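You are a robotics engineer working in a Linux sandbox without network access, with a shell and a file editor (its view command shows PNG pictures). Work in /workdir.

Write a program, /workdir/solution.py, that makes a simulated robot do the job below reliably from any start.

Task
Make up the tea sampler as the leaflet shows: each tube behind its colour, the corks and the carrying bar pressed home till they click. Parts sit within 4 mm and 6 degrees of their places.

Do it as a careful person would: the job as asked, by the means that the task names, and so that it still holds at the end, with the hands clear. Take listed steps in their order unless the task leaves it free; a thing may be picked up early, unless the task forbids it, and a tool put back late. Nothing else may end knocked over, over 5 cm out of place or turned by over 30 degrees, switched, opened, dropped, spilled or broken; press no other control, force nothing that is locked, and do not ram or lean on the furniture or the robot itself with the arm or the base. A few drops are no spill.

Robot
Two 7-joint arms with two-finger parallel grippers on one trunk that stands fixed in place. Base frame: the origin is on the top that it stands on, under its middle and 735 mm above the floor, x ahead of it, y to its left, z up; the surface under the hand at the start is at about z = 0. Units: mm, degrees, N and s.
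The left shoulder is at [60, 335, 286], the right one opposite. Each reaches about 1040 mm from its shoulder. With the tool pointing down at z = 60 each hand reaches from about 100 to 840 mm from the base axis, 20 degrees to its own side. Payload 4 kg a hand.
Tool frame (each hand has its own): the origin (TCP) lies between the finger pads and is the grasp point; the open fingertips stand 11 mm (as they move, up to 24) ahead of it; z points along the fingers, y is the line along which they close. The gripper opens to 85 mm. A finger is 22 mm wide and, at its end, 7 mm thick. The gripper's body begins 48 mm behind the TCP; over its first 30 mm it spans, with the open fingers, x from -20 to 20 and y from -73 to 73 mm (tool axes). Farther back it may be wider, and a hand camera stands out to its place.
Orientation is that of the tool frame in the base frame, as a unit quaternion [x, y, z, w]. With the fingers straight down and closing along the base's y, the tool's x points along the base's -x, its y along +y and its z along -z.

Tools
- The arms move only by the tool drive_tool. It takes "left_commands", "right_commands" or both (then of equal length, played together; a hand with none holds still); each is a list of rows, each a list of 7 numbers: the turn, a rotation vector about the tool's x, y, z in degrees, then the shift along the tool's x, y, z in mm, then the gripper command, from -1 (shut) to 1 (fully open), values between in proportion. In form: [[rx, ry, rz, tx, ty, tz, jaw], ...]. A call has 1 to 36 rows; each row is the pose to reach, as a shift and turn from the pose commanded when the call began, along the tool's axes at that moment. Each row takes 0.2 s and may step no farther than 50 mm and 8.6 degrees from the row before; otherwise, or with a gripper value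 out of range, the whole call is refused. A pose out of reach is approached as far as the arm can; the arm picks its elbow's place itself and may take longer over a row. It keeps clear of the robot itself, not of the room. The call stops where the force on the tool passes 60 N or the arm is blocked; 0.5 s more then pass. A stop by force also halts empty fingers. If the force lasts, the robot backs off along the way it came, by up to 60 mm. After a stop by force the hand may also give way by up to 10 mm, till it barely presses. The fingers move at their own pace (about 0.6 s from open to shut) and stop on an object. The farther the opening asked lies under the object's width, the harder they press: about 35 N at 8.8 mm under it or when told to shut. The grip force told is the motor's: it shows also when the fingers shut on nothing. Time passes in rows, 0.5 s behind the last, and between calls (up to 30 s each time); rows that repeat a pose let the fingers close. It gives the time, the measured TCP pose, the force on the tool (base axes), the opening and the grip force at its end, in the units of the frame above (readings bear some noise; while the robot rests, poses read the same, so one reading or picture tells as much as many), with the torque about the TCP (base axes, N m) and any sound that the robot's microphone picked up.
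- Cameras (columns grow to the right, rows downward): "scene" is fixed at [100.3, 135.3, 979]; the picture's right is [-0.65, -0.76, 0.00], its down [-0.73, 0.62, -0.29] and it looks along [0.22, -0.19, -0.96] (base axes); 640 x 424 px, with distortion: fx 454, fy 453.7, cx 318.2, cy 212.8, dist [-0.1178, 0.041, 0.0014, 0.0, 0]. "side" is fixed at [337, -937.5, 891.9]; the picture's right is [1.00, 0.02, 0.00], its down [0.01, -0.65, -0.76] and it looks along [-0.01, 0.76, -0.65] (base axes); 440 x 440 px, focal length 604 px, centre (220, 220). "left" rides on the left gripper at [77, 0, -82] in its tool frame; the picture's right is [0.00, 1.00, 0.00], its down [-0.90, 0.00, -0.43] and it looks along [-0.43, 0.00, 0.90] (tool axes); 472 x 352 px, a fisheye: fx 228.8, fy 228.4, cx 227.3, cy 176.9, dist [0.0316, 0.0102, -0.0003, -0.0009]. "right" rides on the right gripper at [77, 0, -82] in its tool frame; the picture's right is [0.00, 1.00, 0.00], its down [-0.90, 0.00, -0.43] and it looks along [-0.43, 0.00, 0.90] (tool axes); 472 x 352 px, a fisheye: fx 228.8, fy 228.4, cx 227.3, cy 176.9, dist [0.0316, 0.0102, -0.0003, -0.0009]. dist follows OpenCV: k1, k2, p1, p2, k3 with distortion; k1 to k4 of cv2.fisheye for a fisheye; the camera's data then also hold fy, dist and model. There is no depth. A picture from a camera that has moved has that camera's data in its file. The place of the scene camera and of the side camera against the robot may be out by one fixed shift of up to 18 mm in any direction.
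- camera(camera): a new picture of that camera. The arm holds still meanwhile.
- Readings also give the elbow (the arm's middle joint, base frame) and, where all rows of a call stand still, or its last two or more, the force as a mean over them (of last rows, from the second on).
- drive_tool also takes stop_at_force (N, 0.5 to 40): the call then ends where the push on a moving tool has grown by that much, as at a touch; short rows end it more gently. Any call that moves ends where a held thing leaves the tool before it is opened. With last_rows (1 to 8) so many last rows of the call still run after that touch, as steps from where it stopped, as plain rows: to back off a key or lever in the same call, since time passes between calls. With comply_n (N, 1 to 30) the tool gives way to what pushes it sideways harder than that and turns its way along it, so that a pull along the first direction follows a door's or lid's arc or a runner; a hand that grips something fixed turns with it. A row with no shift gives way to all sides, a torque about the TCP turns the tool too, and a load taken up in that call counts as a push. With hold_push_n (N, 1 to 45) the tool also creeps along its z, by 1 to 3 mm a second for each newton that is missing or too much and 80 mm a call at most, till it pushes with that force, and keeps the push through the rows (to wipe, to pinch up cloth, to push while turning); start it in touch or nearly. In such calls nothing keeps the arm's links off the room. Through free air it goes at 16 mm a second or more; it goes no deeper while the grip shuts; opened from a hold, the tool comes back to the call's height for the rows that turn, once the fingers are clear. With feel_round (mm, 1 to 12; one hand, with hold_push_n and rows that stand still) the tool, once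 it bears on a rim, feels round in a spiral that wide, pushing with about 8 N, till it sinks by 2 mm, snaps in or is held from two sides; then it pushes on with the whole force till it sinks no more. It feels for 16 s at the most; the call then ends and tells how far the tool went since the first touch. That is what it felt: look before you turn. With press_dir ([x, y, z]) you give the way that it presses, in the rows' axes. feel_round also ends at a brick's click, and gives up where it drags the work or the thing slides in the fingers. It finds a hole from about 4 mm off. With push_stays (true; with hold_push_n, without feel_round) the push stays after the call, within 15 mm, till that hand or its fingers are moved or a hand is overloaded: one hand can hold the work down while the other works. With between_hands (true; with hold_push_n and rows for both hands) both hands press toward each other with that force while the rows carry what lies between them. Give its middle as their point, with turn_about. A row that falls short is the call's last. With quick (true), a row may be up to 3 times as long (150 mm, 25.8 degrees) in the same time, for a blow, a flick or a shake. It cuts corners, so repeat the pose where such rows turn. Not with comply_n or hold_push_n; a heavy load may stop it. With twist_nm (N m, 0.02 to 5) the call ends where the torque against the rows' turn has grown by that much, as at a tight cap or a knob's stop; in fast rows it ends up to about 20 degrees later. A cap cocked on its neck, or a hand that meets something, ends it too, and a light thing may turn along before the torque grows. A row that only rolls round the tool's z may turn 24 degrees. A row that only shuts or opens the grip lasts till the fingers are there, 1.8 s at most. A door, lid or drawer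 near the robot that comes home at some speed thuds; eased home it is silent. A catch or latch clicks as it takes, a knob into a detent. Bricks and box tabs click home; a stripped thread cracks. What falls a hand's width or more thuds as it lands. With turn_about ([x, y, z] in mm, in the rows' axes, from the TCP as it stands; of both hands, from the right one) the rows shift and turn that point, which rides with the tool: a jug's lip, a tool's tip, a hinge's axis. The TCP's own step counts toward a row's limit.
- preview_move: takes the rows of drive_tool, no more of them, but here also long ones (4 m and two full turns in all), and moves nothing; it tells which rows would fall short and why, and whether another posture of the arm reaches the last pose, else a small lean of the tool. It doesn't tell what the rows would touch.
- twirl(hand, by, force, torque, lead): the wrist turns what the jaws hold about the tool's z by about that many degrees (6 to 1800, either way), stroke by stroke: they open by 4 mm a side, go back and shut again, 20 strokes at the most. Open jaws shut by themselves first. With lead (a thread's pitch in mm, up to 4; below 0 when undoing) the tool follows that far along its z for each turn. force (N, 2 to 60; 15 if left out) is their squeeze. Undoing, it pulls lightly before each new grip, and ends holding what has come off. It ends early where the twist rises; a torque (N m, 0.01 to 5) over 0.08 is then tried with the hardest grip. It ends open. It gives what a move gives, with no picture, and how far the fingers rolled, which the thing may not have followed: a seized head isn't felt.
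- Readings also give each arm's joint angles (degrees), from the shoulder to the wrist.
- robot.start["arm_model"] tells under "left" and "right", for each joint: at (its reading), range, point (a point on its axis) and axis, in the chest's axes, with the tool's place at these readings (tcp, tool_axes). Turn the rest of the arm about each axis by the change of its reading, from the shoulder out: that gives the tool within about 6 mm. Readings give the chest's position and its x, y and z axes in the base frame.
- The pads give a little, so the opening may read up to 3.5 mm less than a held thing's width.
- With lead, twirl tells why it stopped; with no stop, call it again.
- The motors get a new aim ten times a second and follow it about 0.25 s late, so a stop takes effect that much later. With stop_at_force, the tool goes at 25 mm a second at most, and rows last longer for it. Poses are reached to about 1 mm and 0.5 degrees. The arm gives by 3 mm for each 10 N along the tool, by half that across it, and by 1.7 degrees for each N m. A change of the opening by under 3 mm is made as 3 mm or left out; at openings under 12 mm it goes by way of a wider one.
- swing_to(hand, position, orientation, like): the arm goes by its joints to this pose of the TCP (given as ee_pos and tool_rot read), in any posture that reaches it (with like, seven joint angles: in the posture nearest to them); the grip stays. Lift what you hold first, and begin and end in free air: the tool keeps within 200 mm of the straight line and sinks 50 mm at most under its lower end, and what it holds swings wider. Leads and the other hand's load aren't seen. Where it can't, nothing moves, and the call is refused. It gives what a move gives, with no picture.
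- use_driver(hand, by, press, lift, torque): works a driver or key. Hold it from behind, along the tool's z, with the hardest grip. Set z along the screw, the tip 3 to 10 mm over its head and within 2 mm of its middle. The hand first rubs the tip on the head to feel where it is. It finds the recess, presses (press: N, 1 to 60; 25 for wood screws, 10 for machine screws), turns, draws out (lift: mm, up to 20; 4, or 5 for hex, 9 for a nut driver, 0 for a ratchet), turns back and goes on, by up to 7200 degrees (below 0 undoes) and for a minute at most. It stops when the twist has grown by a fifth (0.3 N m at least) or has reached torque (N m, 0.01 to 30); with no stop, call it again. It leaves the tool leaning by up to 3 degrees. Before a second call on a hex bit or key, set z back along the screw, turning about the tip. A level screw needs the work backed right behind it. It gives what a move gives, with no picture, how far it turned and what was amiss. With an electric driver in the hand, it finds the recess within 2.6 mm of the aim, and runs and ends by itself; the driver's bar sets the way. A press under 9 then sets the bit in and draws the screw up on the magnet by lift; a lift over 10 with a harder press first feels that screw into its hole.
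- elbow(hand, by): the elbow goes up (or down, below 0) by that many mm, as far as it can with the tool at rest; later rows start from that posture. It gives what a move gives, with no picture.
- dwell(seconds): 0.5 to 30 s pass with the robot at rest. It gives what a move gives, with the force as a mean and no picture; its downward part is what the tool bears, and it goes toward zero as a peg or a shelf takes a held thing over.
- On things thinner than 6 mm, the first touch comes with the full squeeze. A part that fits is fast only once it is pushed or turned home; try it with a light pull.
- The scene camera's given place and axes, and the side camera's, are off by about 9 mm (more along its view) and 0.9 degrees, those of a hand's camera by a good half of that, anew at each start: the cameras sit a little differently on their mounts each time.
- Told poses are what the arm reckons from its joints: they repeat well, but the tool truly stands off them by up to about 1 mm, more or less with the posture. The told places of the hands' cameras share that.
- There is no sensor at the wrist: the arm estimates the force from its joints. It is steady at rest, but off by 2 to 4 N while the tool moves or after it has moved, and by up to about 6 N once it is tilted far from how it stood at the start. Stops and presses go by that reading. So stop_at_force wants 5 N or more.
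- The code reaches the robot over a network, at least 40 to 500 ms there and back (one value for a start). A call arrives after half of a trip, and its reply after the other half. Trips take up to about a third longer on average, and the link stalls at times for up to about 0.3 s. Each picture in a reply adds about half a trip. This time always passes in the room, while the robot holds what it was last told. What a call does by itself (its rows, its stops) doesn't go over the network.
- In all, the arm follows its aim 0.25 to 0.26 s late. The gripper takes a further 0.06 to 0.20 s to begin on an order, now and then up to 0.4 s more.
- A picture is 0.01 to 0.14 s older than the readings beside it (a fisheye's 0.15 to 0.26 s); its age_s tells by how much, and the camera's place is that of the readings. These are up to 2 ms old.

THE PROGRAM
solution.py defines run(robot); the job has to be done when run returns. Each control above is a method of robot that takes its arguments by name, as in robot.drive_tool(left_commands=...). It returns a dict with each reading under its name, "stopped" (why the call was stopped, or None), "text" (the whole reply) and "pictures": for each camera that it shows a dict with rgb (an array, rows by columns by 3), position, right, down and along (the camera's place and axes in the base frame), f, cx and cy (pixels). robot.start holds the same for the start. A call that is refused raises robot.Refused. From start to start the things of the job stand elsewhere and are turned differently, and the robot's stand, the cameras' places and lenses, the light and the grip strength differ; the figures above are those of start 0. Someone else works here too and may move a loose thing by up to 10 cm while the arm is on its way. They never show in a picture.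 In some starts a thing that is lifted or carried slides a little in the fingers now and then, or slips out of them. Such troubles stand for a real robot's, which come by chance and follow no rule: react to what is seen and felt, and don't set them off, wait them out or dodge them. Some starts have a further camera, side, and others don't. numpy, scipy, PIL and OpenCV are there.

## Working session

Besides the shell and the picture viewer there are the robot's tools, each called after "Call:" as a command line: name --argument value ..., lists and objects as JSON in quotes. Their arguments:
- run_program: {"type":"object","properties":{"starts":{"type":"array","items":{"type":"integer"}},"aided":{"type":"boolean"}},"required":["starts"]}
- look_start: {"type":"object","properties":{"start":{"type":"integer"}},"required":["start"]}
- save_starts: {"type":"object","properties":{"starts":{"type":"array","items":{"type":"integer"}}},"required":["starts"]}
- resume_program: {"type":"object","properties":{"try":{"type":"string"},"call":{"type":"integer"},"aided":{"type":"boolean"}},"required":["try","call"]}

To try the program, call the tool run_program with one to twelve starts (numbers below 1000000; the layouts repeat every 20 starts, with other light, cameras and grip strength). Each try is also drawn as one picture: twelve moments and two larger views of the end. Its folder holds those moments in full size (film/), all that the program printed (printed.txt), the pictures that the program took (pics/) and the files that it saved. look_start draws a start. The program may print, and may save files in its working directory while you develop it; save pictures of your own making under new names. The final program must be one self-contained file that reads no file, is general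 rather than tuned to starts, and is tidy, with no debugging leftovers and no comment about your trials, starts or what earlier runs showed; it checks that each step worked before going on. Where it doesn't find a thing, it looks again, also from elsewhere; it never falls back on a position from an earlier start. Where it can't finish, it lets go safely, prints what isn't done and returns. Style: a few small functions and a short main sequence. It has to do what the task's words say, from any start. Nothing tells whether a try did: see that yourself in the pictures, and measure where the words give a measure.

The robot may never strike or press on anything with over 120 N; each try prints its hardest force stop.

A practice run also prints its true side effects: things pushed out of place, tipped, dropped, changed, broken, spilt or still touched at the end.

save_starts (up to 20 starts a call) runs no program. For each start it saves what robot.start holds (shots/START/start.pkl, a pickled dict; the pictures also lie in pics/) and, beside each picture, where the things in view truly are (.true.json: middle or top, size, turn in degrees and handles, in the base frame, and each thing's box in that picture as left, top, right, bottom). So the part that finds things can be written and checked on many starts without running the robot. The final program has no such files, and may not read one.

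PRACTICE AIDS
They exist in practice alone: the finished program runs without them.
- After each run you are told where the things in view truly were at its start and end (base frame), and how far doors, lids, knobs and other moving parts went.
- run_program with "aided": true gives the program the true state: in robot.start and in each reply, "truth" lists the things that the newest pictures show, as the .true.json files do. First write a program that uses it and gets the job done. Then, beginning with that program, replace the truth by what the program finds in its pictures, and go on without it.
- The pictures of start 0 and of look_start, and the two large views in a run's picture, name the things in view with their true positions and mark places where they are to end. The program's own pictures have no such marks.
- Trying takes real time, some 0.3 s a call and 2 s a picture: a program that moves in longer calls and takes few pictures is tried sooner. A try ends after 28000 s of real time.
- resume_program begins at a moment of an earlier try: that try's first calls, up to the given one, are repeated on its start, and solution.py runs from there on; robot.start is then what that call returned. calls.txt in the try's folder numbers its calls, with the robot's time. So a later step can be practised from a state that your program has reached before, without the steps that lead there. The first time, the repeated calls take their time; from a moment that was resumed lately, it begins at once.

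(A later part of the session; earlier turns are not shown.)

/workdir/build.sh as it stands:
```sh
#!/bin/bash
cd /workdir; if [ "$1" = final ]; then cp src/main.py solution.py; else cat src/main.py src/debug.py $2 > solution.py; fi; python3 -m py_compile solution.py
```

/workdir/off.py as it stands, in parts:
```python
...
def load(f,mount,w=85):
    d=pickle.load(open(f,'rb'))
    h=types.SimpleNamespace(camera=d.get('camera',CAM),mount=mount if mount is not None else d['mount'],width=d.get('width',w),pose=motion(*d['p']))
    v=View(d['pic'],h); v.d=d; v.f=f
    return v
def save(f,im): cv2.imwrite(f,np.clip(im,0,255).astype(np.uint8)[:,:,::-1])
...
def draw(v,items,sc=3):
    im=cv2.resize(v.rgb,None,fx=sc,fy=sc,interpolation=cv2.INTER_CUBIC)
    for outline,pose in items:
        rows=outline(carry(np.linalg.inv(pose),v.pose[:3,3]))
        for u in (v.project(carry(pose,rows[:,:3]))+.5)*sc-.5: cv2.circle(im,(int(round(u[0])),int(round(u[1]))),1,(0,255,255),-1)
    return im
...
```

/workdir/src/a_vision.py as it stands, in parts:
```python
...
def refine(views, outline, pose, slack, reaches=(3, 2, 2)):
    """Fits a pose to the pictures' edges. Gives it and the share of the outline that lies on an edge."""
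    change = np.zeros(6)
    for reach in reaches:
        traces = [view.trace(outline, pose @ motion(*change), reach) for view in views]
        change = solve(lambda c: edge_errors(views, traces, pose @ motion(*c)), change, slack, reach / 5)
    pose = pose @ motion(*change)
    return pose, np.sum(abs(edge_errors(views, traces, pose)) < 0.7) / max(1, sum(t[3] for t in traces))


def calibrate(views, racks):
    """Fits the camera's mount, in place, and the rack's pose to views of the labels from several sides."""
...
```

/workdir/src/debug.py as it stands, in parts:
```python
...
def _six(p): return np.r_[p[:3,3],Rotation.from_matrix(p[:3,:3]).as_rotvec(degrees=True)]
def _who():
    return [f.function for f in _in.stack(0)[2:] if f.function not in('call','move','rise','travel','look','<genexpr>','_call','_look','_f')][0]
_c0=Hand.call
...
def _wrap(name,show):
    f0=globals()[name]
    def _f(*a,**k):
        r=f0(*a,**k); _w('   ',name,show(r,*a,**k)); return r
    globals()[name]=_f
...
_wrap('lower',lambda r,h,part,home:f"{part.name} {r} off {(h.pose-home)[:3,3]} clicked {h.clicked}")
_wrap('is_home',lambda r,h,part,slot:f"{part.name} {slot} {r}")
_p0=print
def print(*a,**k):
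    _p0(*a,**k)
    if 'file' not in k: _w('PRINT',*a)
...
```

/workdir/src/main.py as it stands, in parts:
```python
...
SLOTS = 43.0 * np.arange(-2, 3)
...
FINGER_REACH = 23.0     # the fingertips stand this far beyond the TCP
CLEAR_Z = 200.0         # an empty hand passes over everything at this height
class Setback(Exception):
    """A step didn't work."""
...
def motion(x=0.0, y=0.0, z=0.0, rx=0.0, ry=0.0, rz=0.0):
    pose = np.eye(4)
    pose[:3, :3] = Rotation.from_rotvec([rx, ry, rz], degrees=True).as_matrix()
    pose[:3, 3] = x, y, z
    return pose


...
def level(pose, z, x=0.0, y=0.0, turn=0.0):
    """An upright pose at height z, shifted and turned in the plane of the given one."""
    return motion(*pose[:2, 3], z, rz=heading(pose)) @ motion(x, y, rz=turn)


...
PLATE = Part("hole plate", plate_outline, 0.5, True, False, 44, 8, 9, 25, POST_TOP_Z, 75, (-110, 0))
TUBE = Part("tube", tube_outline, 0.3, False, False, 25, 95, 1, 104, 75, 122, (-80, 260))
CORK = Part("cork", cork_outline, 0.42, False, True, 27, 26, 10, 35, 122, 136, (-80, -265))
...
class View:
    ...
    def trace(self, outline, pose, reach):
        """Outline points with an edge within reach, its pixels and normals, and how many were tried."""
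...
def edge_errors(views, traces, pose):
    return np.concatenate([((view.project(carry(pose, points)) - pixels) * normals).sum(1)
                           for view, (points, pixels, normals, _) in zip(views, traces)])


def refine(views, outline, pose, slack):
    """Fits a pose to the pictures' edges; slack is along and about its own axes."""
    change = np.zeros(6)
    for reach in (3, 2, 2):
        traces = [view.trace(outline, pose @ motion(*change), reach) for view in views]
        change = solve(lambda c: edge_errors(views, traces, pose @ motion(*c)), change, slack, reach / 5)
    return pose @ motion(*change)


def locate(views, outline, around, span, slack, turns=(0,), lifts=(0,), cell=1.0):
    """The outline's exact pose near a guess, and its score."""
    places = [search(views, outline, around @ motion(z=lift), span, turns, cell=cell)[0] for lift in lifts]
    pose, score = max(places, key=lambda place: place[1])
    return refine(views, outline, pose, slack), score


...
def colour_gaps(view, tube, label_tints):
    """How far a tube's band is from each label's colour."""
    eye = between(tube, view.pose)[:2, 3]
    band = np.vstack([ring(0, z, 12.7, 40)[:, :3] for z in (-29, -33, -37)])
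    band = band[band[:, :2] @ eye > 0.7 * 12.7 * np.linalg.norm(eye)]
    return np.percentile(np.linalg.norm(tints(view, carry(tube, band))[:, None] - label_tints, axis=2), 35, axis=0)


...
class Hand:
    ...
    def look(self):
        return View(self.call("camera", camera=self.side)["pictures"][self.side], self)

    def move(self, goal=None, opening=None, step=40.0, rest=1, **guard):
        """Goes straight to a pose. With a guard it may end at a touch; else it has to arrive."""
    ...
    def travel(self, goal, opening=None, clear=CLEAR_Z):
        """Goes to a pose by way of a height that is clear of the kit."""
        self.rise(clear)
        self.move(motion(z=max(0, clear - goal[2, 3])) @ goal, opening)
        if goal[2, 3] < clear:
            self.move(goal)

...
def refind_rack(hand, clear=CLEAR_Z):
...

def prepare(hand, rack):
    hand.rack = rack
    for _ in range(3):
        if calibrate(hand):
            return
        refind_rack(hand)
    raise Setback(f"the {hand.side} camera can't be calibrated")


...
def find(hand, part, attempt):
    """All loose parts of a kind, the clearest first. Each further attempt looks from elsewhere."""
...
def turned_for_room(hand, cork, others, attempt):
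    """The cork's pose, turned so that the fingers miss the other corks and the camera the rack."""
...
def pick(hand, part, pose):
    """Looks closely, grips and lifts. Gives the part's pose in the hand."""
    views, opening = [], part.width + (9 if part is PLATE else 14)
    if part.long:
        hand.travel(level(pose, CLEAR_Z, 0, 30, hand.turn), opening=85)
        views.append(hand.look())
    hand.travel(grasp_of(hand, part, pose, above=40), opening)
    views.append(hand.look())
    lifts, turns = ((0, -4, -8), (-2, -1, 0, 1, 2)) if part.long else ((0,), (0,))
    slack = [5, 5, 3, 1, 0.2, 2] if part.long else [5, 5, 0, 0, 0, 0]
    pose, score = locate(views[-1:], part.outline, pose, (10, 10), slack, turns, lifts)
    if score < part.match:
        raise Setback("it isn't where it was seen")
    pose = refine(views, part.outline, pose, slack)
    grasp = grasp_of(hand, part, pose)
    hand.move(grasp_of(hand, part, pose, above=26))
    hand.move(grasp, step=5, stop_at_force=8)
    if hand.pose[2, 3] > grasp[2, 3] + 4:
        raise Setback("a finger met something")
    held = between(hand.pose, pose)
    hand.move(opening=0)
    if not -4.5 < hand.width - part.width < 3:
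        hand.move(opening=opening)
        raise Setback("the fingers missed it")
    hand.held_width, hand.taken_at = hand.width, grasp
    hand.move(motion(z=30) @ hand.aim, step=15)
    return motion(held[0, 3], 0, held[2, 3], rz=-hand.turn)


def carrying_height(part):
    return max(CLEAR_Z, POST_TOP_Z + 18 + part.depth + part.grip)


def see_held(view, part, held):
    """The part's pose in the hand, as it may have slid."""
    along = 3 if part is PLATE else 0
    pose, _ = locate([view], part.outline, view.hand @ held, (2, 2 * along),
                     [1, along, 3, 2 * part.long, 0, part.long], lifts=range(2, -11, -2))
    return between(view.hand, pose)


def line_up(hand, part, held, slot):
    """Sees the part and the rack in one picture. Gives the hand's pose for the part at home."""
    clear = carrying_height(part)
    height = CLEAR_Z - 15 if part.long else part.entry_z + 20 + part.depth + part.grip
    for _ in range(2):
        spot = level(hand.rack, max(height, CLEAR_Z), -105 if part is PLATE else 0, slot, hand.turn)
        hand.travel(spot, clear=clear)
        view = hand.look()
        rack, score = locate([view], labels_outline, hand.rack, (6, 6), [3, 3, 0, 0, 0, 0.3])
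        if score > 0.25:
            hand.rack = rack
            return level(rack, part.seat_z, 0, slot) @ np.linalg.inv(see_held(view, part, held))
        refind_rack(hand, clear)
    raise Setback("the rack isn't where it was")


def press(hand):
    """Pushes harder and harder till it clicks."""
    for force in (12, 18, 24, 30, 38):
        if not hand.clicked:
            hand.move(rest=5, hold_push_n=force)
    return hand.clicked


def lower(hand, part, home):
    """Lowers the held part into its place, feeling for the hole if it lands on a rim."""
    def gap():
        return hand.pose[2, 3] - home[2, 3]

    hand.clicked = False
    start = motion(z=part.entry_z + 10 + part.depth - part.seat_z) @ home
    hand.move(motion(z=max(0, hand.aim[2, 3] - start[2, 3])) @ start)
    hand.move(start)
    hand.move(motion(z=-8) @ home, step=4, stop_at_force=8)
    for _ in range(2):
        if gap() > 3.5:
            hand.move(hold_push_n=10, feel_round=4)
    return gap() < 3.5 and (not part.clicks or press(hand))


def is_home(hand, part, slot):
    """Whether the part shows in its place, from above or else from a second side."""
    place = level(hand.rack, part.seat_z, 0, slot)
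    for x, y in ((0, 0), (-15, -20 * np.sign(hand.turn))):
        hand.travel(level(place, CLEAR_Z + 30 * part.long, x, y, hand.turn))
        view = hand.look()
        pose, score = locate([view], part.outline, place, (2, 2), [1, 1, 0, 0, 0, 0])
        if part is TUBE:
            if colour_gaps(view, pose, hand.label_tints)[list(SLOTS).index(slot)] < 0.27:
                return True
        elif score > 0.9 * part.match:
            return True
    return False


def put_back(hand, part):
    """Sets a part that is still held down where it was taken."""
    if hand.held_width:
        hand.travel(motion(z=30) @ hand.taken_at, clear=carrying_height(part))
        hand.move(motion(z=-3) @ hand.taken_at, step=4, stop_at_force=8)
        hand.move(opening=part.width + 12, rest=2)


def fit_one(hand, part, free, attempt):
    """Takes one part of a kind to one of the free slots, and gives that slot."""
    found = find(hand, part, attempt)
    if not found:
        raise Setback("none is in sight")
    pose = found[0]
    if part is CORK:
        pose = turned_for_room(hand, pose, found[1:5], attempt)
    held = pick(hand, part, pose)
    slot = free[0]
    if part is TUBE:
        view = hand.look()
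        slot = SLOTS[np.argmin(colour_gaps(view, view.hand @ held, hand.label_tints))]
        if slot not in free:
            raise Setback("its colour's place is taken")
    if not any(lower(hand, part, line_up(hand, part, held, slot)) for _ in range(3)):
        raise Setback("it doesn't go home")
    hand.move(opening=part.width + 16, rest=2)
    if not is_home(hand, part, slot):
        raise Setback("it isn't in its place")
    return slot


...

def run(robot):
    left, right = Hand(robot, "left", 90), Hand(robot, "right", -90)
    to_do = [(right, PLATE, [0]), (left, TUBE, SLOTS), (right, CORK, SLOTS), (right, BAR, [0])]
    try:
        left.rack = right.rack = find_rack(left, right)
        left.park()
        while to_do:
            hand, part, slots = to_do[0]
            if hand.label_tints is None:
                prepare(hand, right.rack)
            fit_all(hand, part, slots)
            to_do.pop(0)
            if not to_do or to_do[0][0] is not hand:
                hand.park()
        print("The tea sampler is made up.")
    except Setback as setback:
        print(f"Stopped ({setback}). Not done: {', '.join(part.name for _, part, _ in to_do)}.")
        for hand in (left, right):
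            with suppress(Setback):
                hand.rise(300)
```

Call:
run_program --starts '[8]' --aided true

```text
start 8: the program ran to its end; ended at 111 s after 70 calls; force stops 0; side effects: none; picture: runs/009_start8/film.png
truly, at the start (base frame, mm): hole plate middle [261.0, 63.0, 21.0], turned 99.0 degrees; green tea tube middle [241.0, 246.0, 57.0], turned -90.0 degrees; yellow tea tube middle [241.0, 366.0, 57.0], turned -90.0 degrees; red tea tube middle [341.0, 276.0, 57.0], turned -90.0 degrees; blue tea tube middle [241.0, 306.0, 57.0], turned -90.0 degrees; white tea tube middle [341.0, 336.0, 57.0], turned -90.0 degrees; cork middle [251.0, -154.0, 22.0], turned -90.0 degrees; cork middle [251.0, -214.0, 22.0], turned -90.0 degrees; cork middle [251.0, -274.0, 22.0], turned -90.0 degrees; cork middle [331.0, -184.0, 22.0], turned -90.0 degrees; cork middle [331.0, -244.0, 22.0], turned -90.0 degrees; carrying bar middle [191.0, 46.0, 26.0], turned -90.0 degrees; sampler leaflet middle [567.0, -100.0, 133.0], turned -91.0 degrees; sampler rack middle [363.0, 46.0, 79.0], turned -90.0 degrees; sampler work board middle [301.0, 46.0, 16.0], turned -90.0 degrees
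truly, at the end (base frame, mm): hole plate middle [371.0, 46.0, 71.0], turned 90.0 degrees; green tea tube middle [241.0, 246.0, 57.0], turned -90.0 degrees; yellow tea tube middle [241.0, 366.0, 57.0], turned -90.0 degrees; red tea tube middle [341.0, 276.0, 57.0], turned -90.0 degrees; blue tea tube middle [241.0, 306.0, 57.0], turned -90.0 degrees; white tea tube middle [341.0, 336.0, 57.0], turned -90.0 degrees; cork middle [251.0, -154.0, 22.0], turned -90.0 degrees; cork middle [251.0, -214.0, 22.0], turned -90.0 degrees; cork middle [251.0, -274.0, 22.0], turned -90.0 degrees; cork middle [331.0, -184.0, 22.0], turned -90.0 degrees; cork middle [331.0, -244.0, 22.0], turned -90.0 degrees; carrying bar middle [191.0, 46.0, 26.0], turned -90.0 degrees; sampler rack middle [364.0, 46.0, 79.0], turned -90.0 degrees; sampler work board middle [301.0, 46.0, 16.0], turned -90.0 degrees; sampler leaflet middle [567.0, -100.0, 133.0], turned -91.0 degrees
hole plate: it isn't in its place
hole plate: none is in sight
hole plate: none is in sight
hole plate: none is in sight
hole plate: none is in sight
hole plate: none is in sight
Stopped (none is in sight). Not done: hole plate, tube, cork, carrying bar.
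```

```bash
cd /workdir && cut -c1-230 runs/009_start8/log.txt | sed -n '22,75p'
```

```text
#15 19.8 r calibrate   [261.1, 46.5, 199.7] F [1.1, 0.7, -0.5] w 85.1 0.0 el [ 170 -206  673] 
#16 PIC 007_r_calibrate
    locate labels_outline [372.07  43.46  39.04  -0.39  -0.01  -0.02] score 0.93 d [ 5.53 -3.12  6.04 -0.39 -0.01 -0.01] 
    calibrate True rack [370.83  47.34  33.     0.     0.     0.05] mount [-2.51 -5.42  4.42  0.21  0.27  0.11]
#17 23.4 r find   [260.6, 47.0, 219.4] F [2.1, -0.9, -1.1] w 85.1 0.1 el [ 207 -230  667] 
#18 PIC 008_r_find
#19 26.7 r find   [260.5, 46.5, 219.4] F [0.6, 1.1, -1.6] w 85.1 0.2 el [ 164 -214  677] 
#20 PIC 009_r_find
#21 27.7 r raise_elbow elbow  [260.5, 46.5, 219.4] F [0.4, 1.0, -1.4] w 85.1 0.1 el [ 164 -214  677] 
    search (261,64):0.78 (267,22):0.54 (253,106):0.53 (274,-20):0.44
#22 30.1 r pick   [255.3, 93.1, 199.4] F [0.5, 0.5, -1.9] w 85.1 0.0 el [ 181 -173  657] 
#23 PIC 010_r_pick
#24 31.2 r pick   [260.8, 63.5, 200.3] F [1.4, -0.7, -0.5] w 53.1 0.1 el [ 176 -195  667] 
#25 32.8 r pick   [260.7, 63.3, 73.6] F [-0.5, -1.8, -0.9] w 53.1 0.1 el [ 214 -133  624] 
#26 PIC 011_r_pick
    locate plate_outline [261.1   64.07  24.47  -0.14  -0.01   9.23] score 0.78 d [ 0.34  0.28 -0.53 -0.14  0.01  0.18] TRUE hole plate d [ 0.1   1.07 -0.53] yaw 99.0 tilt 0
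#27 34.1 r pick   [260.8, 63.7, 58.9] F [-1.2, -0.3, -0.4] w 53.1 0.2 el [ 219 -124  617] 
#28 36.1 r pick  {'stop_at_force': 8} [261.1, 64.1, 32.9] F [1.5, -0.1, -1.2] w 53.1 0.1 el [ 226 -108  603] 
#29 38.0 r pick   [261.1, 64.2, 33.1] F [1.4, -0.3, -1.0] w 43.9 28.5 el [ 226 -108  603] 
#30 39.4 r pick   [260.7, 63.8, 63.7] F [0.5, 1.0, -0.6] w 43.9 29.3 el [ 218 -127  619] 
    pick hole plate held [-0.22  0.   -8.4   0.    0.   90.  ]
#31 40.9 r line_up   [260.6, 63.4, 200.7] F [1.5, 0.2, -1.0] w 43.9 28.8 el [ 179 -196  667] 
#32 42.1 r line_up   [266.1, 46.9, 200.1] F [2.4, 1.3, -0.9] w 43.9 28.5 el [ 174 -206  671] 
#33 PIC 012_r_line_up
    locate labels_outline [378.19  47.18  33.     0.     0.    -0.04] score 0.39 d [ 7.37 -0.17  0.    0.    0.   -0.09] 
    locate plate_outline [266.8   47.25 186.53  -0.34  -0.06  -0.04] score 0.73 d [ 0.68  0.15 -5.17 -0.27 -0.   -0.23] TRUE hole plate d [-0.2   1.25 -0.47] yaw 90.0 tilt 0
    see_held hole plate slid [ 0.68  0.15 -5.17 -0.27 -0.   -0.23]
#34 44.1 r lower   [377.9, 46.2, 199.5] F [1.5, -0.7, -0.2] w 43.9 28.8 el [ 225 -193  648] 
#35 45.0 r lower   [376.9, 46.0, 180.4] F [1.7, -0.2, -1.1] w 43.9 29.2 el [ 230 -188  644] 
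#36 46.7 r lower  {'stop_at_force': 8} [378.0, 46.6, 170.0] F [1.7, 0.6, -1.1] w 43.9 28.8 el [ 234 -184  640] ["stopped in row 6 (right hand): the force on the tool changed by as much as was asked; the commanded pose now lies on 
#37 60.9 r lower  {'hold_push_n': 10, 'feel_round': 4} [370.4, 46.8, 89.6] F [1.0, -0.4, -1.7] w 43.9 29.1 el [ 259 -162  617] ['the right tool went since the first touch: [-7.5, 0.1, -80.5]']
    lower hole plate True off [-7.11  0.06  1.04] clicked False
#38 62.3 r fit_one   [370.4, 46.8, 89.6] F [0.9, 0.4, -0.9] w 60.0 0.1 el [ 259 -162  617] 
#39 63.9 r is_home   [370.7, 47.2, 212.1] F [2.5, 1.4, 0.2] w 60.0 0.1 el [ 218 -205  655] 
#40 64.8 r is_home swing_to  [370.3, 46.2, 212.2] F [1.9, 0.6, -0.9] w 60.0 0.0 el [ 220 -198  652] 
#41 65.7 r is_home   [378.2, 47.2, 230.4] F [2.6, 0.1, -1.9] w 60.0 0.1 el [ 219 -200  653] 
#42 PIC 013_r_is_home
    locate plate_outline [379.69  48.26  75.     0.     0.    -0.04] score 0.31 d [1.49 1.08 0.   0.   0.   0.  ] TRUE hole plate d [8.69 2.26 0.  ] yaw 90.0 tilt 0
#43 66.9 r is_home   [363.5, 67.4, 229.9] F [1.7, -0.1, -0.9] w 60.0 0.1 el [ 217 -189  650] 
#44 PIC 014_r_is_home
    locate plate_outline [377.14  48.46  75.     0.     0.    -0.04] score 0.25 d [-1.06  1.28  0.    0.    0.    0.  ] TRUE hole plate d [6.14 2.46 0.  ] yaw 90.0 tilt 0
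    is_home hole plate 0 False
PRINT hole plate: it isn't in its place
#45 70.2 r find   [228.0, 107.2, 259.5] F [2.1, 0.1, -0.8] w 84.9 0.0 el [ 205 -195  657] 
#46 PIC 015_r_find
#47 73.5 r find   [228.2, 107.2, 259.8] F [2.7, -1.1, -0.8] w 84.9 0.0 el [ 160 -184  667] 
#48 PIC 016_r_find
#49 74.5 r raise_elbow elbow  [228.3, 107.1, 259.7] F [2.5, -1.5, -1.1] w 84.9 0.1 el [ 160 -184  667] 
    search (333,52):0.40 (333,85):0.34 (333,8):0.33 (333,-77):0.30
PRINT hole plate: none is in sight
#50 78.9 r find   [288.1, -12.6, 260.3] F [2.2, -0.4, -0.4] w 84.9 0.0 el [ 171 -280  689] 
#51 PIC 017_r_find
#52 82.2 r find   [288.2, -13.0, 260.1] F [0.5, -0.5, -2.1] w 84.9 0.2 el [ 146 -267  693] 
#53 PIC 018_r_find
```

```bash
cd /workdir && python3 - <<'E'
from off import *
v=load('runs/009_start8/012_r_line_up.pkl',None)
save('v/a.png',draw(v,[(labels_outline,v.d['rack'])],2)[::-1,::-1]*1.2)
E
```

```text
(no output)
```

View /workdir/v/a.png

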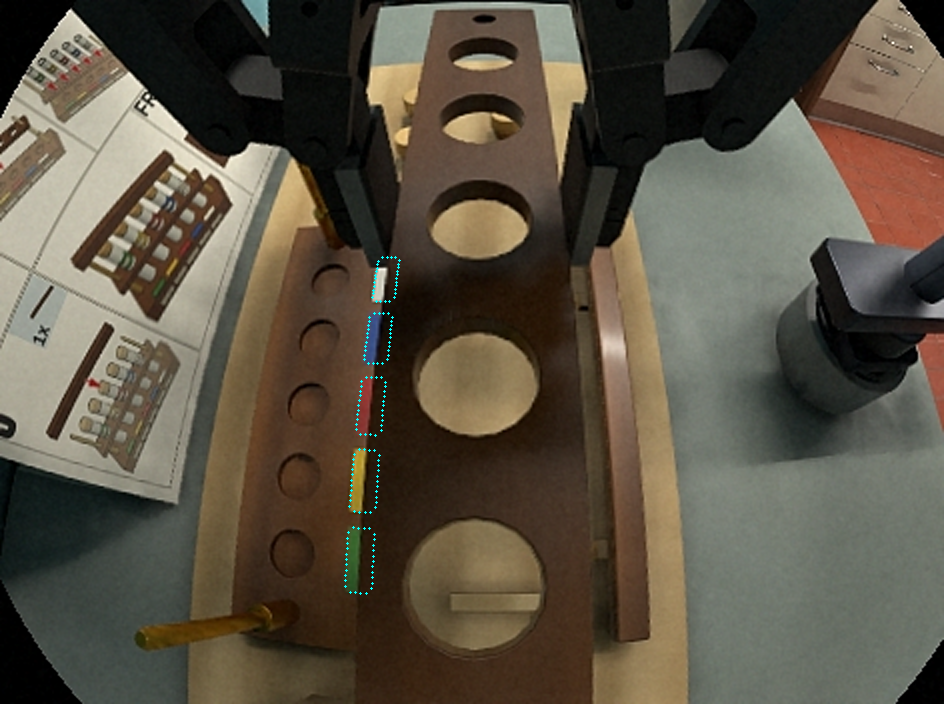

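```bash
cd /workdir && grep -h "stopped in row" runs/009_start8/log.txt | cut -c100-420; python3 - <<'E'
s=open('src/main.py').read()
s=s.replace('''    """Fits a pose to the pictures' edges; slack is along and about its own axes."""''','''    """Fits a pose to the edges, with slack on its own axes. Also gives the share of the outline that fits."""''')
s=s.replace('''    return pose @ motion(*change)


def locate''','''    pose = pose @ motion(*change)
    return pose, np.sum(abs(edge_errors(views, traces, pose)) < 0.7) / max(30, sum(trace[3] for trace in traces))


def locate''')
s=s.replace("return refine(views, outline, pose, slack), score","return refine(views, outline, pose, slack)[0], score")
s=s.replace("pose = refine(views, part.outline, pose, slack)\n","pose = refine(views, part.outline, pose, slack)[0]\n")
a=s.index("def line_up("); b=s.index("def press(")
s=s[:a]+'''def line_up(hand, part, held, slot):
    """Sees the part and the rack in one picture. Gives the hand's pose for the part at home."""
    z = max(CLEAR_Z, part.entry_z + 20 + part.depth + part.grip)
    view = look_at_rack(hand, z, -130 if part is PLATE else 0, slot, carrying_height(part))
    return level(hand.rack, part.seat_z, 0, slot) @ np.linalg.inv(see_held(view, part, held))


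'''+s[b:]
s=s.replace('''def prepare(hand, rack):''','''def look_at_rack(hand, z, x, y, clear=CLEAR_Z):
    """Takes a picture from a place near the rack, and brings the rack's pose up to date with it."""
    for _ in range(2):
        hand.travel(level(hand.rack, z, x, y, hand.turn), clear=clear)
        view = hand.look()
        rack, share = refine([view], labels_outline, hand.rack, [3, 3, 0, 0, 0, 0.3])
        if share > 0.6:
            hand.rack = rack
            return view
        refind_rack(hand, clear)
    raise Setback("the rack's labels don't show")


def prepare(hand, rack):''')
a=s.index("def is_home("); b=s.index("def put_back(")
s=s[:a]+'''def is_in_place(hand, part, slot):
    """Whether the part shows in its place, from above or else from a second side."""
    for x, y in ((0, 0), (-15, -20 * np.sign(hand.turn))):
        view = look_at_rack(hand, CLEAR_Z + 30 * part.long, x, slot + y)
        place = level(hand.rack, part.seat_z, 0, slot)
        pose, score = locate([view], part.outline, place, (2, 2), [1, 1, 0, 0, 0, 0])
        if part is TUBE:
            if colour_gaps(view, pose, hand.label_tints)[list(SLOTS).index(slot)] < 0.27:
                return True
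        elif score > 0.9 * part.match:
            return True
    return False


def tamp(hand, part, slot):
    """Presses a part that lies in its place with the shut fingers. Tells whether it clicked."""
    top = level(hand.rack, part.seat_z + FINGER_REACH, 0, slot, hand.turn)
    hand.travel(motion(z=20) @ top, opening=0)
    hand.move(motion(z=-6) @ top, step=3, stop_at_force=8)
    return press(hand)


'''+s[b:]
a=s.index("def fit_one("); b=s.index("def run(")
s=s[:a]+'''def fetch(hand, part, free, attempt):
    """Finds and lifts a part of a kind. Gives its pose in the hand and the free slot that it belongs in."""
    found = find(hand, part, attempt)
    if not found:
        raise Setback("none is in sight")
    pose = turned_for_room(hand, found[0], found[1:5], attempt) if part is CORK else found[0]
    held = pick(hand, part, pose)
    if part is not TUBE:
        return held, free[0]
    view = hand.look()
    gaps = colour_gaps(view, view.hand @ held, hand.label_tints)
    return held, min(free, key=dict(zip(SLOTS, gaps)).get)


def fit_one(hand, part, free, attempt):
    """One attempt at one part. Gives the slot that it is home in, or None."""
    slot, hand.clicked = None, False
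    try:
        held, slot = fetch(hand, part, free, attempt)
        if not any(lower(hand, part, line_up(hand, part, held, slot)) for _ in range(3)):
            raise Setback("it doesn't go in")
        if part.clicks:
            press(hand)
        hand.move(opening=part.width + 16, rest=2)
    except Setback as setback:
        print(f"{part.name}: {setback}")
        put_back(hand, part)
    if slot is None or not is_in_place(hand, part, slot):
        return None
    if part.clicks and not (hand.clicked or tamp(hand, part, slot)):
        print(f"{part.name}: pressed in, but no click was heard")
    return slot


def fit_all(hand, part, slots):
    free = list(slots)
    while free:
        attempts = (fit_one(hand, part, free, attempt) for attempt in range(6))
        slot = next((slot for slot in attempts if slot is not None), None)
        if slot is None:
            raise Setback(f"no success with the {part.name}")
        free.remove(slot)


'''+s[b:]
s=s.replace('''    hand.clicked = False
    start =''','''    start =''').replace("return gap() < 3.5 and (not part.clicks or press(hand))","return gap() < 3.5")
open('src/main.py','w').write(s)
d=open('src/debug.py').read()
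d=d.replace("_wrap('is_home'","_wrap('press',lambda r,h:f'{r}')\n_wrap('look_at_rack',lambda r,h,*a:f\"rack {_six(h.rack)[[0,1,5]]} share {refine([r],labels_outline,h.rack,[3,3,0,0,0,.3])[1]:.2f}\")\n_wrap('is_in_place'")
d=d.replace("('call','move',","('call','look_at_rack','move',")
open('src/debug.py','w').write(d)
E
./build.sh dev
```

```text
 -184  640] ["stopped in row 6 (right hand): the force on the tool changed by as much as was asked; the commanded pose now lies on the row's line, as far along as the tool got"]
```

Call:
run_program --starts '[8]' --aided true

```text
start 8: the program ran to its end; ended at 172 s after 117 calls; force stops 0; side effects: none; picture: runs/010_start8/film.png
truly, at the start (base frame, mm): hole plate middle [261.0, 63.0, 21.0], turned 99.0 degrees; green tea tube middle [241.0, 246.0, 57.0], turned -90.0 degrees; yellow tea tube middle [241.0, 366.0, 57.0], turned -90.0 degrees; red tea tube middle [341.0, 276.0, 57.0], turned -90.0 degrees; blue tea tube middle [241.0, 306.0, 57.0], turned -90.0 degrees; white tea tube middle [341.0, 336.0, 57.0], turned -90.0 degrees; cork middle [251.0, -154.0, 22.0], turned -90.0 degrees; cork middle [251.0, -214.0, 22.0], turned -90.0 degrees; cork middle [251.0, -274.0, 22.0], turned -90.0 degrees; cork middle [331.0, -184.0, 22.0], turned -90.0 degrees; cork middle [331.0, -244.0, 22.0], turned -90.0 degrees; carrying bar middle [191.0, 46.0, 26.0], turned -90.0 degrees; sampler leaflet middle [567.0, -100.0, 133.0], turned -91.0 degrees; sampler rack middle [363.0, 46.0, 79.0], turned -90.0 degrees; sampler work board middle [301.0, 46.0, 16.0], turned -90.0 degrees
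truly, at the end (base frame, mm): hole plate middle [355.0, 49.0, 71.0], turned 87.0 degrees; green tea tube middle [360.0, 134.0, 75.0], turned -90.0 degrees; yellow tea tube middle [241.0, 366.0, 57.0], turned -90.0 degrees; red tea tube middle [341.0, 276.0, 57.0], turned -90.0 degrees; blue tea tube middle [241.0, 306.0, 57.0], turned -90.0 degrees; white tea tube middle [341.0, 336.0, 57.0], turned -90.0 degrees; cork middle [251.0, -154.0, 22.0], turned -90.0 degrees; cork middle [251.0, -214.0, 22.0], turned -90.0 degrees; cork middle [251.0, -274.0, 22.0], turned -90.0 degrees; cork middle [331.0, -184.0, 22.0], turned -90.0 degrees; cork middle [331.0, -244.0, 22.0], turned -90.0 degrees; carrying bar middle [191.0, 46.0, 26.0], turned -90.0 degrees; sampler leaflet middle [567.0, -100.0, 133.0], turned -91.0 degrees; sampler work board middle [301.0, 46.0, 16.0], turned -90.0 degrees; sampler rack middle [348.0, 49.0, 79.0], turned -93.0 degrees
tube: a finger met something
tube: the left arm fell short
tube: a finger met something
tube: the left arm fell short
tube: stopped in row 8 (left hand): the arm was blocked (upper arm on something outside); the commanded pose is now the measured one
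tube: stopped in row 2 (left hand): the arm was blocked (upper arm on something outside); the commanded pose is now the measured one
Stopped (no success with the tube). Not done: tube, cork, carrying bar.
```

```bash
cd /workdir && cut -c1-250 runs/010_start8/log.txt | sed -n '/pick hole plate/,$p' | grep -v "calibrate  \|_calibrate\|locate labels" | cut -c1-215 | head -120
```

```text
    pick hole plate held [-0.2   0.   -8.75  0.    0.   90.  ]
#31 40.4 r line_up   [260.5, 63.6, 199.8] F [1.5, -0.3, -2.0] w 43.9 28.0 el [ 178 -196  667] 
#32 41.5 r line_up   [240.5, 46.9, 200.0] F [3.3, 0.3, -0.4] w 43.9 28.7 el [ 162 -208  675] 
#33 PIC 012_r_line_up
    look_at_rack rack [370.92  46.93  -0.03] share 1.00
    locate plate_outline [240.93  47.27 191.27  -0.12  -0.11  -0.01] score 0.75 d [ 0.41  0.18  0.02 -0.02 -0.    0.05] TRUE hole plate d [-0.07  0.27 -0.73] yaw 90.0 tilt 0
    see_held hole plate slid [ 0.41  0.18  0.02 -0.02 -0.    0.05]
#34 43.5 r lower   [371.1, 46.4, 199.8] F [0.9, 1.5, -2.2] w 43.9 28.4 el [ 222 -192  649] 
#35 44.4 r lower   [369.7, 46.4, 175.5] F [1.1, 0.6, -2.1] w 43.9 29.2 el [ 228 -185  643] 
#36 49.9 r lower  {'stop_at_force': 8} [370.6, 47.0, 88.0] F [2.8, -0.1, -0.7] w 43.9 28.4 el [ 258 -154  613] ["stopped in row 24 (right hand): the force on the tool changed by as much as was asked; the commanded p
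#37 59.0 r lower  {'hold_push_n': 10, 'feel_round': 4} [361.9, 44.8, 87.5] F [1.4, -0.6, 6.1] w 43.9 28.8 el [ 252 -153  616] ['the right tool went since the first touch: [-8.9, -2.1, -0.5]']
#38 67.3 r lower  {'hold_push_n': 10, 'feel_round': 4} [354.1, 50.0, 86.8] F [-1.0, -6.8, 7.8] w 43.9 28.7 el [ 249 -149  615] ['the right tool went since the first touch: [-7.8, 5.2, -0.6]']
    lower hole plate True off [-16.41   3.45   3.07] clicked False
#39 69.1 r fit_one   [354.1, 49.7, 86.8] F [1.6, -0.2, -1.9] w 60.0 0.0 el [ 249 -149  615] 
#40 70.7 r is_in_place   [354.1, 53.3, 207.7] F [3.3, 0.8, -1.9] w 60.0 0.0 el [ 213 -193  653] 
#41 71.5 r is_in_place swing_to  [354.3, 50.3, 208.1] F [2.9, 1.1, -1.1] w 60.0 0.1 el [ 212 -195  654] 
#42 72.4 r is_in_place   [370.9, 46.8, 230.3] F [1.0, -0.2, -2.3] w 60.0 0.1 el [ 216 -202  655] 
#43 PIC 013_r_is_in_place
#44 75.7 r refind_rack   [311.1, 46.7, 299.9] F [2.0, 0.2, -1.1] w 60.0 0.0 el [ 211 -246  670] 
#45 PIC 014_r_refind_rack
#46 79.5 r is_in_place   [355.1, 48.6, 230.5] F [2.7, -0.1, -2.0] w 60.0 0.1 el [ 210 -204  658] 
#47 PIC 015_r_is_in_place
    look_at_rack rack [355.16  49.25  -3.16] share 0.97
    locate plate_outline [354.3   49.95  75.     0.     0.    -3.16] score 0.77 d [-0.89  0.65  0.    0.    0.    0.  ] TRUE hole plate d [-0.7   0.95  0.  ] yaw 87.0 tilt 0
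    is_in_place hole plate 0 True
#48 83.1 r park   [288.5, -247.5, 300.2] F [1.5, 0.9, -1.0] w 60.0 0.1 el [   7 -350  703] 
#49 84.0 r raise_elbow elbow  [288.7, -247.2, 300.2] F [1.4, 0.9, -1.2] w 60.0 0.1 el [   7 -349  703] 
    calibrate True rack [354.97  48.59  33.     0.     0.    -3.33] mount [ 0.51  1.56  1.66 -0.24 -0.25  0.01]
#64 103.8 l find   [289.5, 312.4, 219.7] F [0.0, 0.4, 0.3] w 85.1 0.0 el [ 32 360 705] 
#65 PIC 023_l_find
#66 107.1 l find   [290.4, 312.5, 219.3] F [-0.1, 1.1, -1.1] w 85.1 0.0 el [ 33 351 705] 
#67 PIC 024_l_find
#68 108.1 l raise_elbow elbow  [290.4, 312.5, 219.3] F [-0.1, 1.1, -1.0] w 85.1 0.1 el [ 33 351 705] 
    search (240,247):0.69 (241,306):0.62 (241,367):0.53 (341,277):0.51 (341,336):0.49 (238,272):0.21 (197,197):0.20 (270,197):0.20 (271,233):0.19 (240,332):0.18 (355,140):0.18 (356,197):0.18
#69 109.8 l pick   [240.1, 246.6, 199.6] F [0.9, 0.6, -1.0] w 38.9 0.0 el [ 23 363 704] 
#70 110.9 l pick   [240.3, 246.9, 144.6] F [-0.2, -0.4, -0.8] w 38.9 0.0 el [ 72 328 706] 
#71 PIC 025_l_pick
    locate tube_outline [240.58 246.07 104.     0.     0.    -3.33] score 0.58 d [ 0.35 -0.49  0.    0.    0.    0.  ] TRUE green tea tube d [-0.42  0.07  0.  ] yaw -90.0 tilt 0
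#72 112.0 l pick   [240.7, 246.7, 130.9] F [0.5, 0.0, -0.7] w 38.9 0.0 el [ 89 317 705] 
#73 114.2 l pick  {'stop_at_force': 8} [241.3, 245.7, 104.7] F [0.4, 1.0, -1.4] w 38.9 0.1 el [157 361 694] 
#74 115.5 l pick   [241.1, 245.7, 104.7] F [0.2, 1.0, -1.1] w 24.8 29.2 el [157 361 694] 
#75 116.7 l pick   [240.3, 246.2, 134.6] F [-0.4, 0.2, -1.2] w 24.8 29.2 el [103 358 704] 
    pick tube held [  0.32   0.    -0.7    0.     0.   -90.  ]
#76 PIC 026_l_fetch
    colour_gaps [0.46 1.   0.98 0.77 0.06]
#77 118.5 l line_up   [240.3, 245.4, 262.1] F [-0.3, -0.5, -1.5] w 24.8 28.8 el [-51 274 688] 
#78 120.4 l line_up   [359.7, 133.0, 261.9] F [0.1, 0.3, -2.0] w 24.8 29.0 el [175 359 690] 
#79 121.5 l line_up   [359.7, 134.4, 199.0] F [0.1, 0.9, -2.0] w 24.8 29.3 el [211 354 678] 
#80 PIC 027_l_line_up
    look_at_rack rack [354.49  48.28  -3.31] share 0.97
    locate tube_outline [359.1  134.76 198.13   0.09  -0.06  -3.42] score 0.36 d [-0.63  0.   -0.17 -0.   -0.    0.  ] TRUE green tea tube d [-0.9  -0.24 -0.87] yaw -90.0 tilt 0
    see_held tube slid [-0.63  0.   -0.17  0.    0.   -0.  ]
#81 122.7 l lower   [360.2, 133.4, 199.2] F [-0.2, 0.9, -2.0] w 24.8 28.9 el [212 354 677] 
#82 123.7 l lower   [359.7, 133.4, 179.9] F [0.2, 0.5, -2.3] w 24.8 29.1 el [224 350 673] 
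#83 127.6 l lower  {'stop_at_force': 8} [360.0, 133.5, 122.7] F [-0.2, 0.6, -0.1] w 24.8 29.1 el [264 334 654] ["stopped in row 17 (left hand): the force on the tool changed by as much as was asked; the commanded po
    lower tube True off [-0.05 -0.28 -0.17] clicked False
#84 129.0 l fit_one   [360.1, 133.5, 122.7] F [0.2, 0.5, -0.7] w 40.7 0.0 el [264 334 654] 
#85 130.4 l is_in_place   [360.1, 133.6, 212.1] F [-0.2, 0.1, -0.8] w 40.7 0.0 el [202 354 681] 
#86 131.2 l is_in_place swing_to  [360.0, 133.6, 211.9] F [-0.2, 0.1, -1.0] w 40.7 0.0 el [202 354 681] 
#87 132.2 l is_in_place   [359.0, 133.8, 200.2] F [0.3, 0.3, -0.1] w 40.7 0.1 el [209 352 679] 
#88 PIC 028_l_is_in_place
    look_at_rack rack [354.78  48.32  -3.3 ] share 0.94
    locate tube_outline [359.47 134.   122.     0.     0.    -3.3 ] score 0.54 d [-0.24 -0.19  0.    0.    0.   -0.  ] TRUE green tea tube d [-0.53 -0.    0.  ] yaw -90.0 tilt 0
    colour_gaps [0.37 0.92 0.92 0.79 0.06]
    is_in_place tube 86.0 True
#89 135.4 l find   [290.3, 312.9, 219.7] F [0.2, 0.5, -0.5] w 85.1 0.1 el [ 77 498 672] 
#90 PIC 029_l_find
#91 138.7 l find   [290.0, 312.6, 219.7] F [-0.1, 0.4, 0.9] w 85.1 0.0 el [ 36 369 704] 
#92 PIC 030_l_find
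#93 139.7 l raise_elbow elbow  [289.9, 312.6, 219.7] F [0.0, 0.3, 0.9] w 85.1 0.0 el [ 36 370 704] 
    search (240,305):0.63 (341,275):0.53 (241,366):0.52 (341,337):0.46 (248,245):0.26 (199,209):0.20 (270,198):0.19 (240,331):0.18 (235,263):0.18 (320,189):0.17 (354,199):0.16 (356,139):0.16
#94 141.2 l pick   [240.2, 305.1, 199.6] F [1.3, -0.2, -0.7] w 39.1 0.1 el [ 13 418 695] 
#95 142.7 l pick   [240.3, 304.8, 145.4] F [-0.1, 0.8, -0.3] w 39.1 0.1 el [ 52 307 706] 
#96 PIC 031_l_pick
    locate tube_outline [240.64 305.88 104.     0.     0.    -3.3 ] score 0.56 d [ 0.24  0.58  0.    0.    0.   -0.  ] TRUE blue tea tube d [-0.36 -0.12  0.  ] yaw -90.0 tilt 0
#97 143.9 l pick   [240.8, 305.4, 130.7] F [0.0, 0.7, -0.4] w 39.1 0.2 el [ 71 271 703] 
#98 145.4 l pick  {'stop_at_force': 8} [241.4, 305.3, 122.5] F [0.8, 0.8, -0.5] w 39.1 0.1 el [ 98 151 665] 
PRINT tube: a finger met something
#99 146.8 l find   [241.7, 305.5, 217.2] F [-0.5, 0.3, -0.7] w 39.1 0.1 el [ 16 127 652] 
PRINT tube: the left arm fell short
#100 147.8 l find swing_to  [241.7, 306.0, 217.5] F [-0.6, 0.2, -0.8] w 39.1 0.0 el [  3 154 664] 
#101 151.2 l find   [306.6, 251.4, 259.9] F [0.1, 1.1, 0.0] w 85.1 0.1 el [ 28 304 705] 
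#102 PIC 032_l_find
#103 154.5 l find   [306.5, 251.7, 260.2] F [0.1, 0.0, -0.9] w 85.1 0.0 el [ 18 210 687] 
#104 PIC 033_l_find
#105 156.0 l raise_elbow elbow  [306.4, 251.6, 260.1] F [0.3, 0.5, -1.2] w 85.1 0.0 el [ 24 282 702] 
    search (240,305):0.61 (341,275):0.57 (239,247):0.43 (341,336):0.42 (241,366):0.34 (272,177):0.19 (366,148):0.19 (347,168):0.19 (254,159):0.19 (256,196):0.18 (321,180):0.18 (342,251):0.16
#106 157.7 l pick   [239.7, 304.7, 200.3] F [-0.7, 0.0, -0.6] w 39.6 0.1 el [-10 244 692] 
#107 159.2 l pick   [240.7, 305.4, 145.1] F [-0.2, 0.7, -0.1] w 39.6 0.0 el [ 55 341 707] 
#108 PIC 034_l_pick
    locate tube_outline [240.59 305.91 104.     0.     0.    -3.3 ] score 0.53 d [ 0.19  0.6   0.    0.    0.   -0.  ] TRUE blue tea tube d [-0.41 -0.09  0.  ] yaw -90.0 tilt 0
#109 160.4 l pick   [240.9, 305.6, 131.2] F [-0.4, 1.1, 0.0] w 39.6 0.1 el [ 83 375 704] 
#110 161.6 l pick  {'stop_at_force': 8} [240.8, 305.7, 124.5] F [-0.3, 0.4, 0.0] w 39.6 0.1 el [105 412 696] 
PRINT tube: a finger met something
#111 163.4 l find   [241.1, 306.0, 219.1] F [-0.2, -0.2, -0.3] w 39.6 0.0 el [ 29 484 676] 
PRINT tube: the left arm fell short
#112 164.3 l find swing_to  [241.1, 305.9, 219.2] F [0.0, -0.3, -0.4] w 39.6 0.0 el [ 36 496 672] 
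#113 167.2 l find   [246.6, 341.3, 238.3] F [1.0, 1.2, -0.8] w 85.1 0.0 el [ 59 572 630] ['the left upper arm leant on something, up to 57 N', 'hardest press of base, trunk or arm so far: 54 N', 'stops so far: 1', '
PRINT tube: stopped in row 8 (left hand): the arm was blocked (upper arm on something outside); the commanded pose is now the measured one
#114 168.1 l find swing_to  [246.4, 343.7, 239.0] F [0.5, 1.0, -1.1] w 85.1 0.0 el [ 65 586 620] ['the left upper arm leant on something, up to 52 N', 'hardest press of base, trunk or arm so far: 54 N', 'stops so fa
#115 169.7 l find   [247.1, 343.5, 239.4] F [-0.1, 1.0, -1.4] w 85.1 0.1 el [ 54 571 631] ['the left upper arm leant on something, up to 59 N', 'hardest press of base, trunk or arm so far: 56 N', 'stops so far: 2', 
PRINT tube: stopped in row 2 (left hand): the arm was blocked (upper arm on something outside); the commanded pose is now the measured one
PRINT Stopped (no success with the tube). Not done: tube, cork, carrying bar.
#116 170.9 l run   [247.1, 343.9, 312.0] F [0.4, 0.8, -0.9] w 85.1 0.0 el [ 38 573 629] ['hardest press of base, trunk or arm so far: 56 N', 'stops so far: 2']
#117 171.8 l run swing_to  [247.3, 343.1, 312.0] F [0.1, 1.3, -1.3] w 85.1 0.1 el [ 46 585 620] ['hardest press of base, trunk or arm so far: 56 N', 'stops so far: 2']
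```

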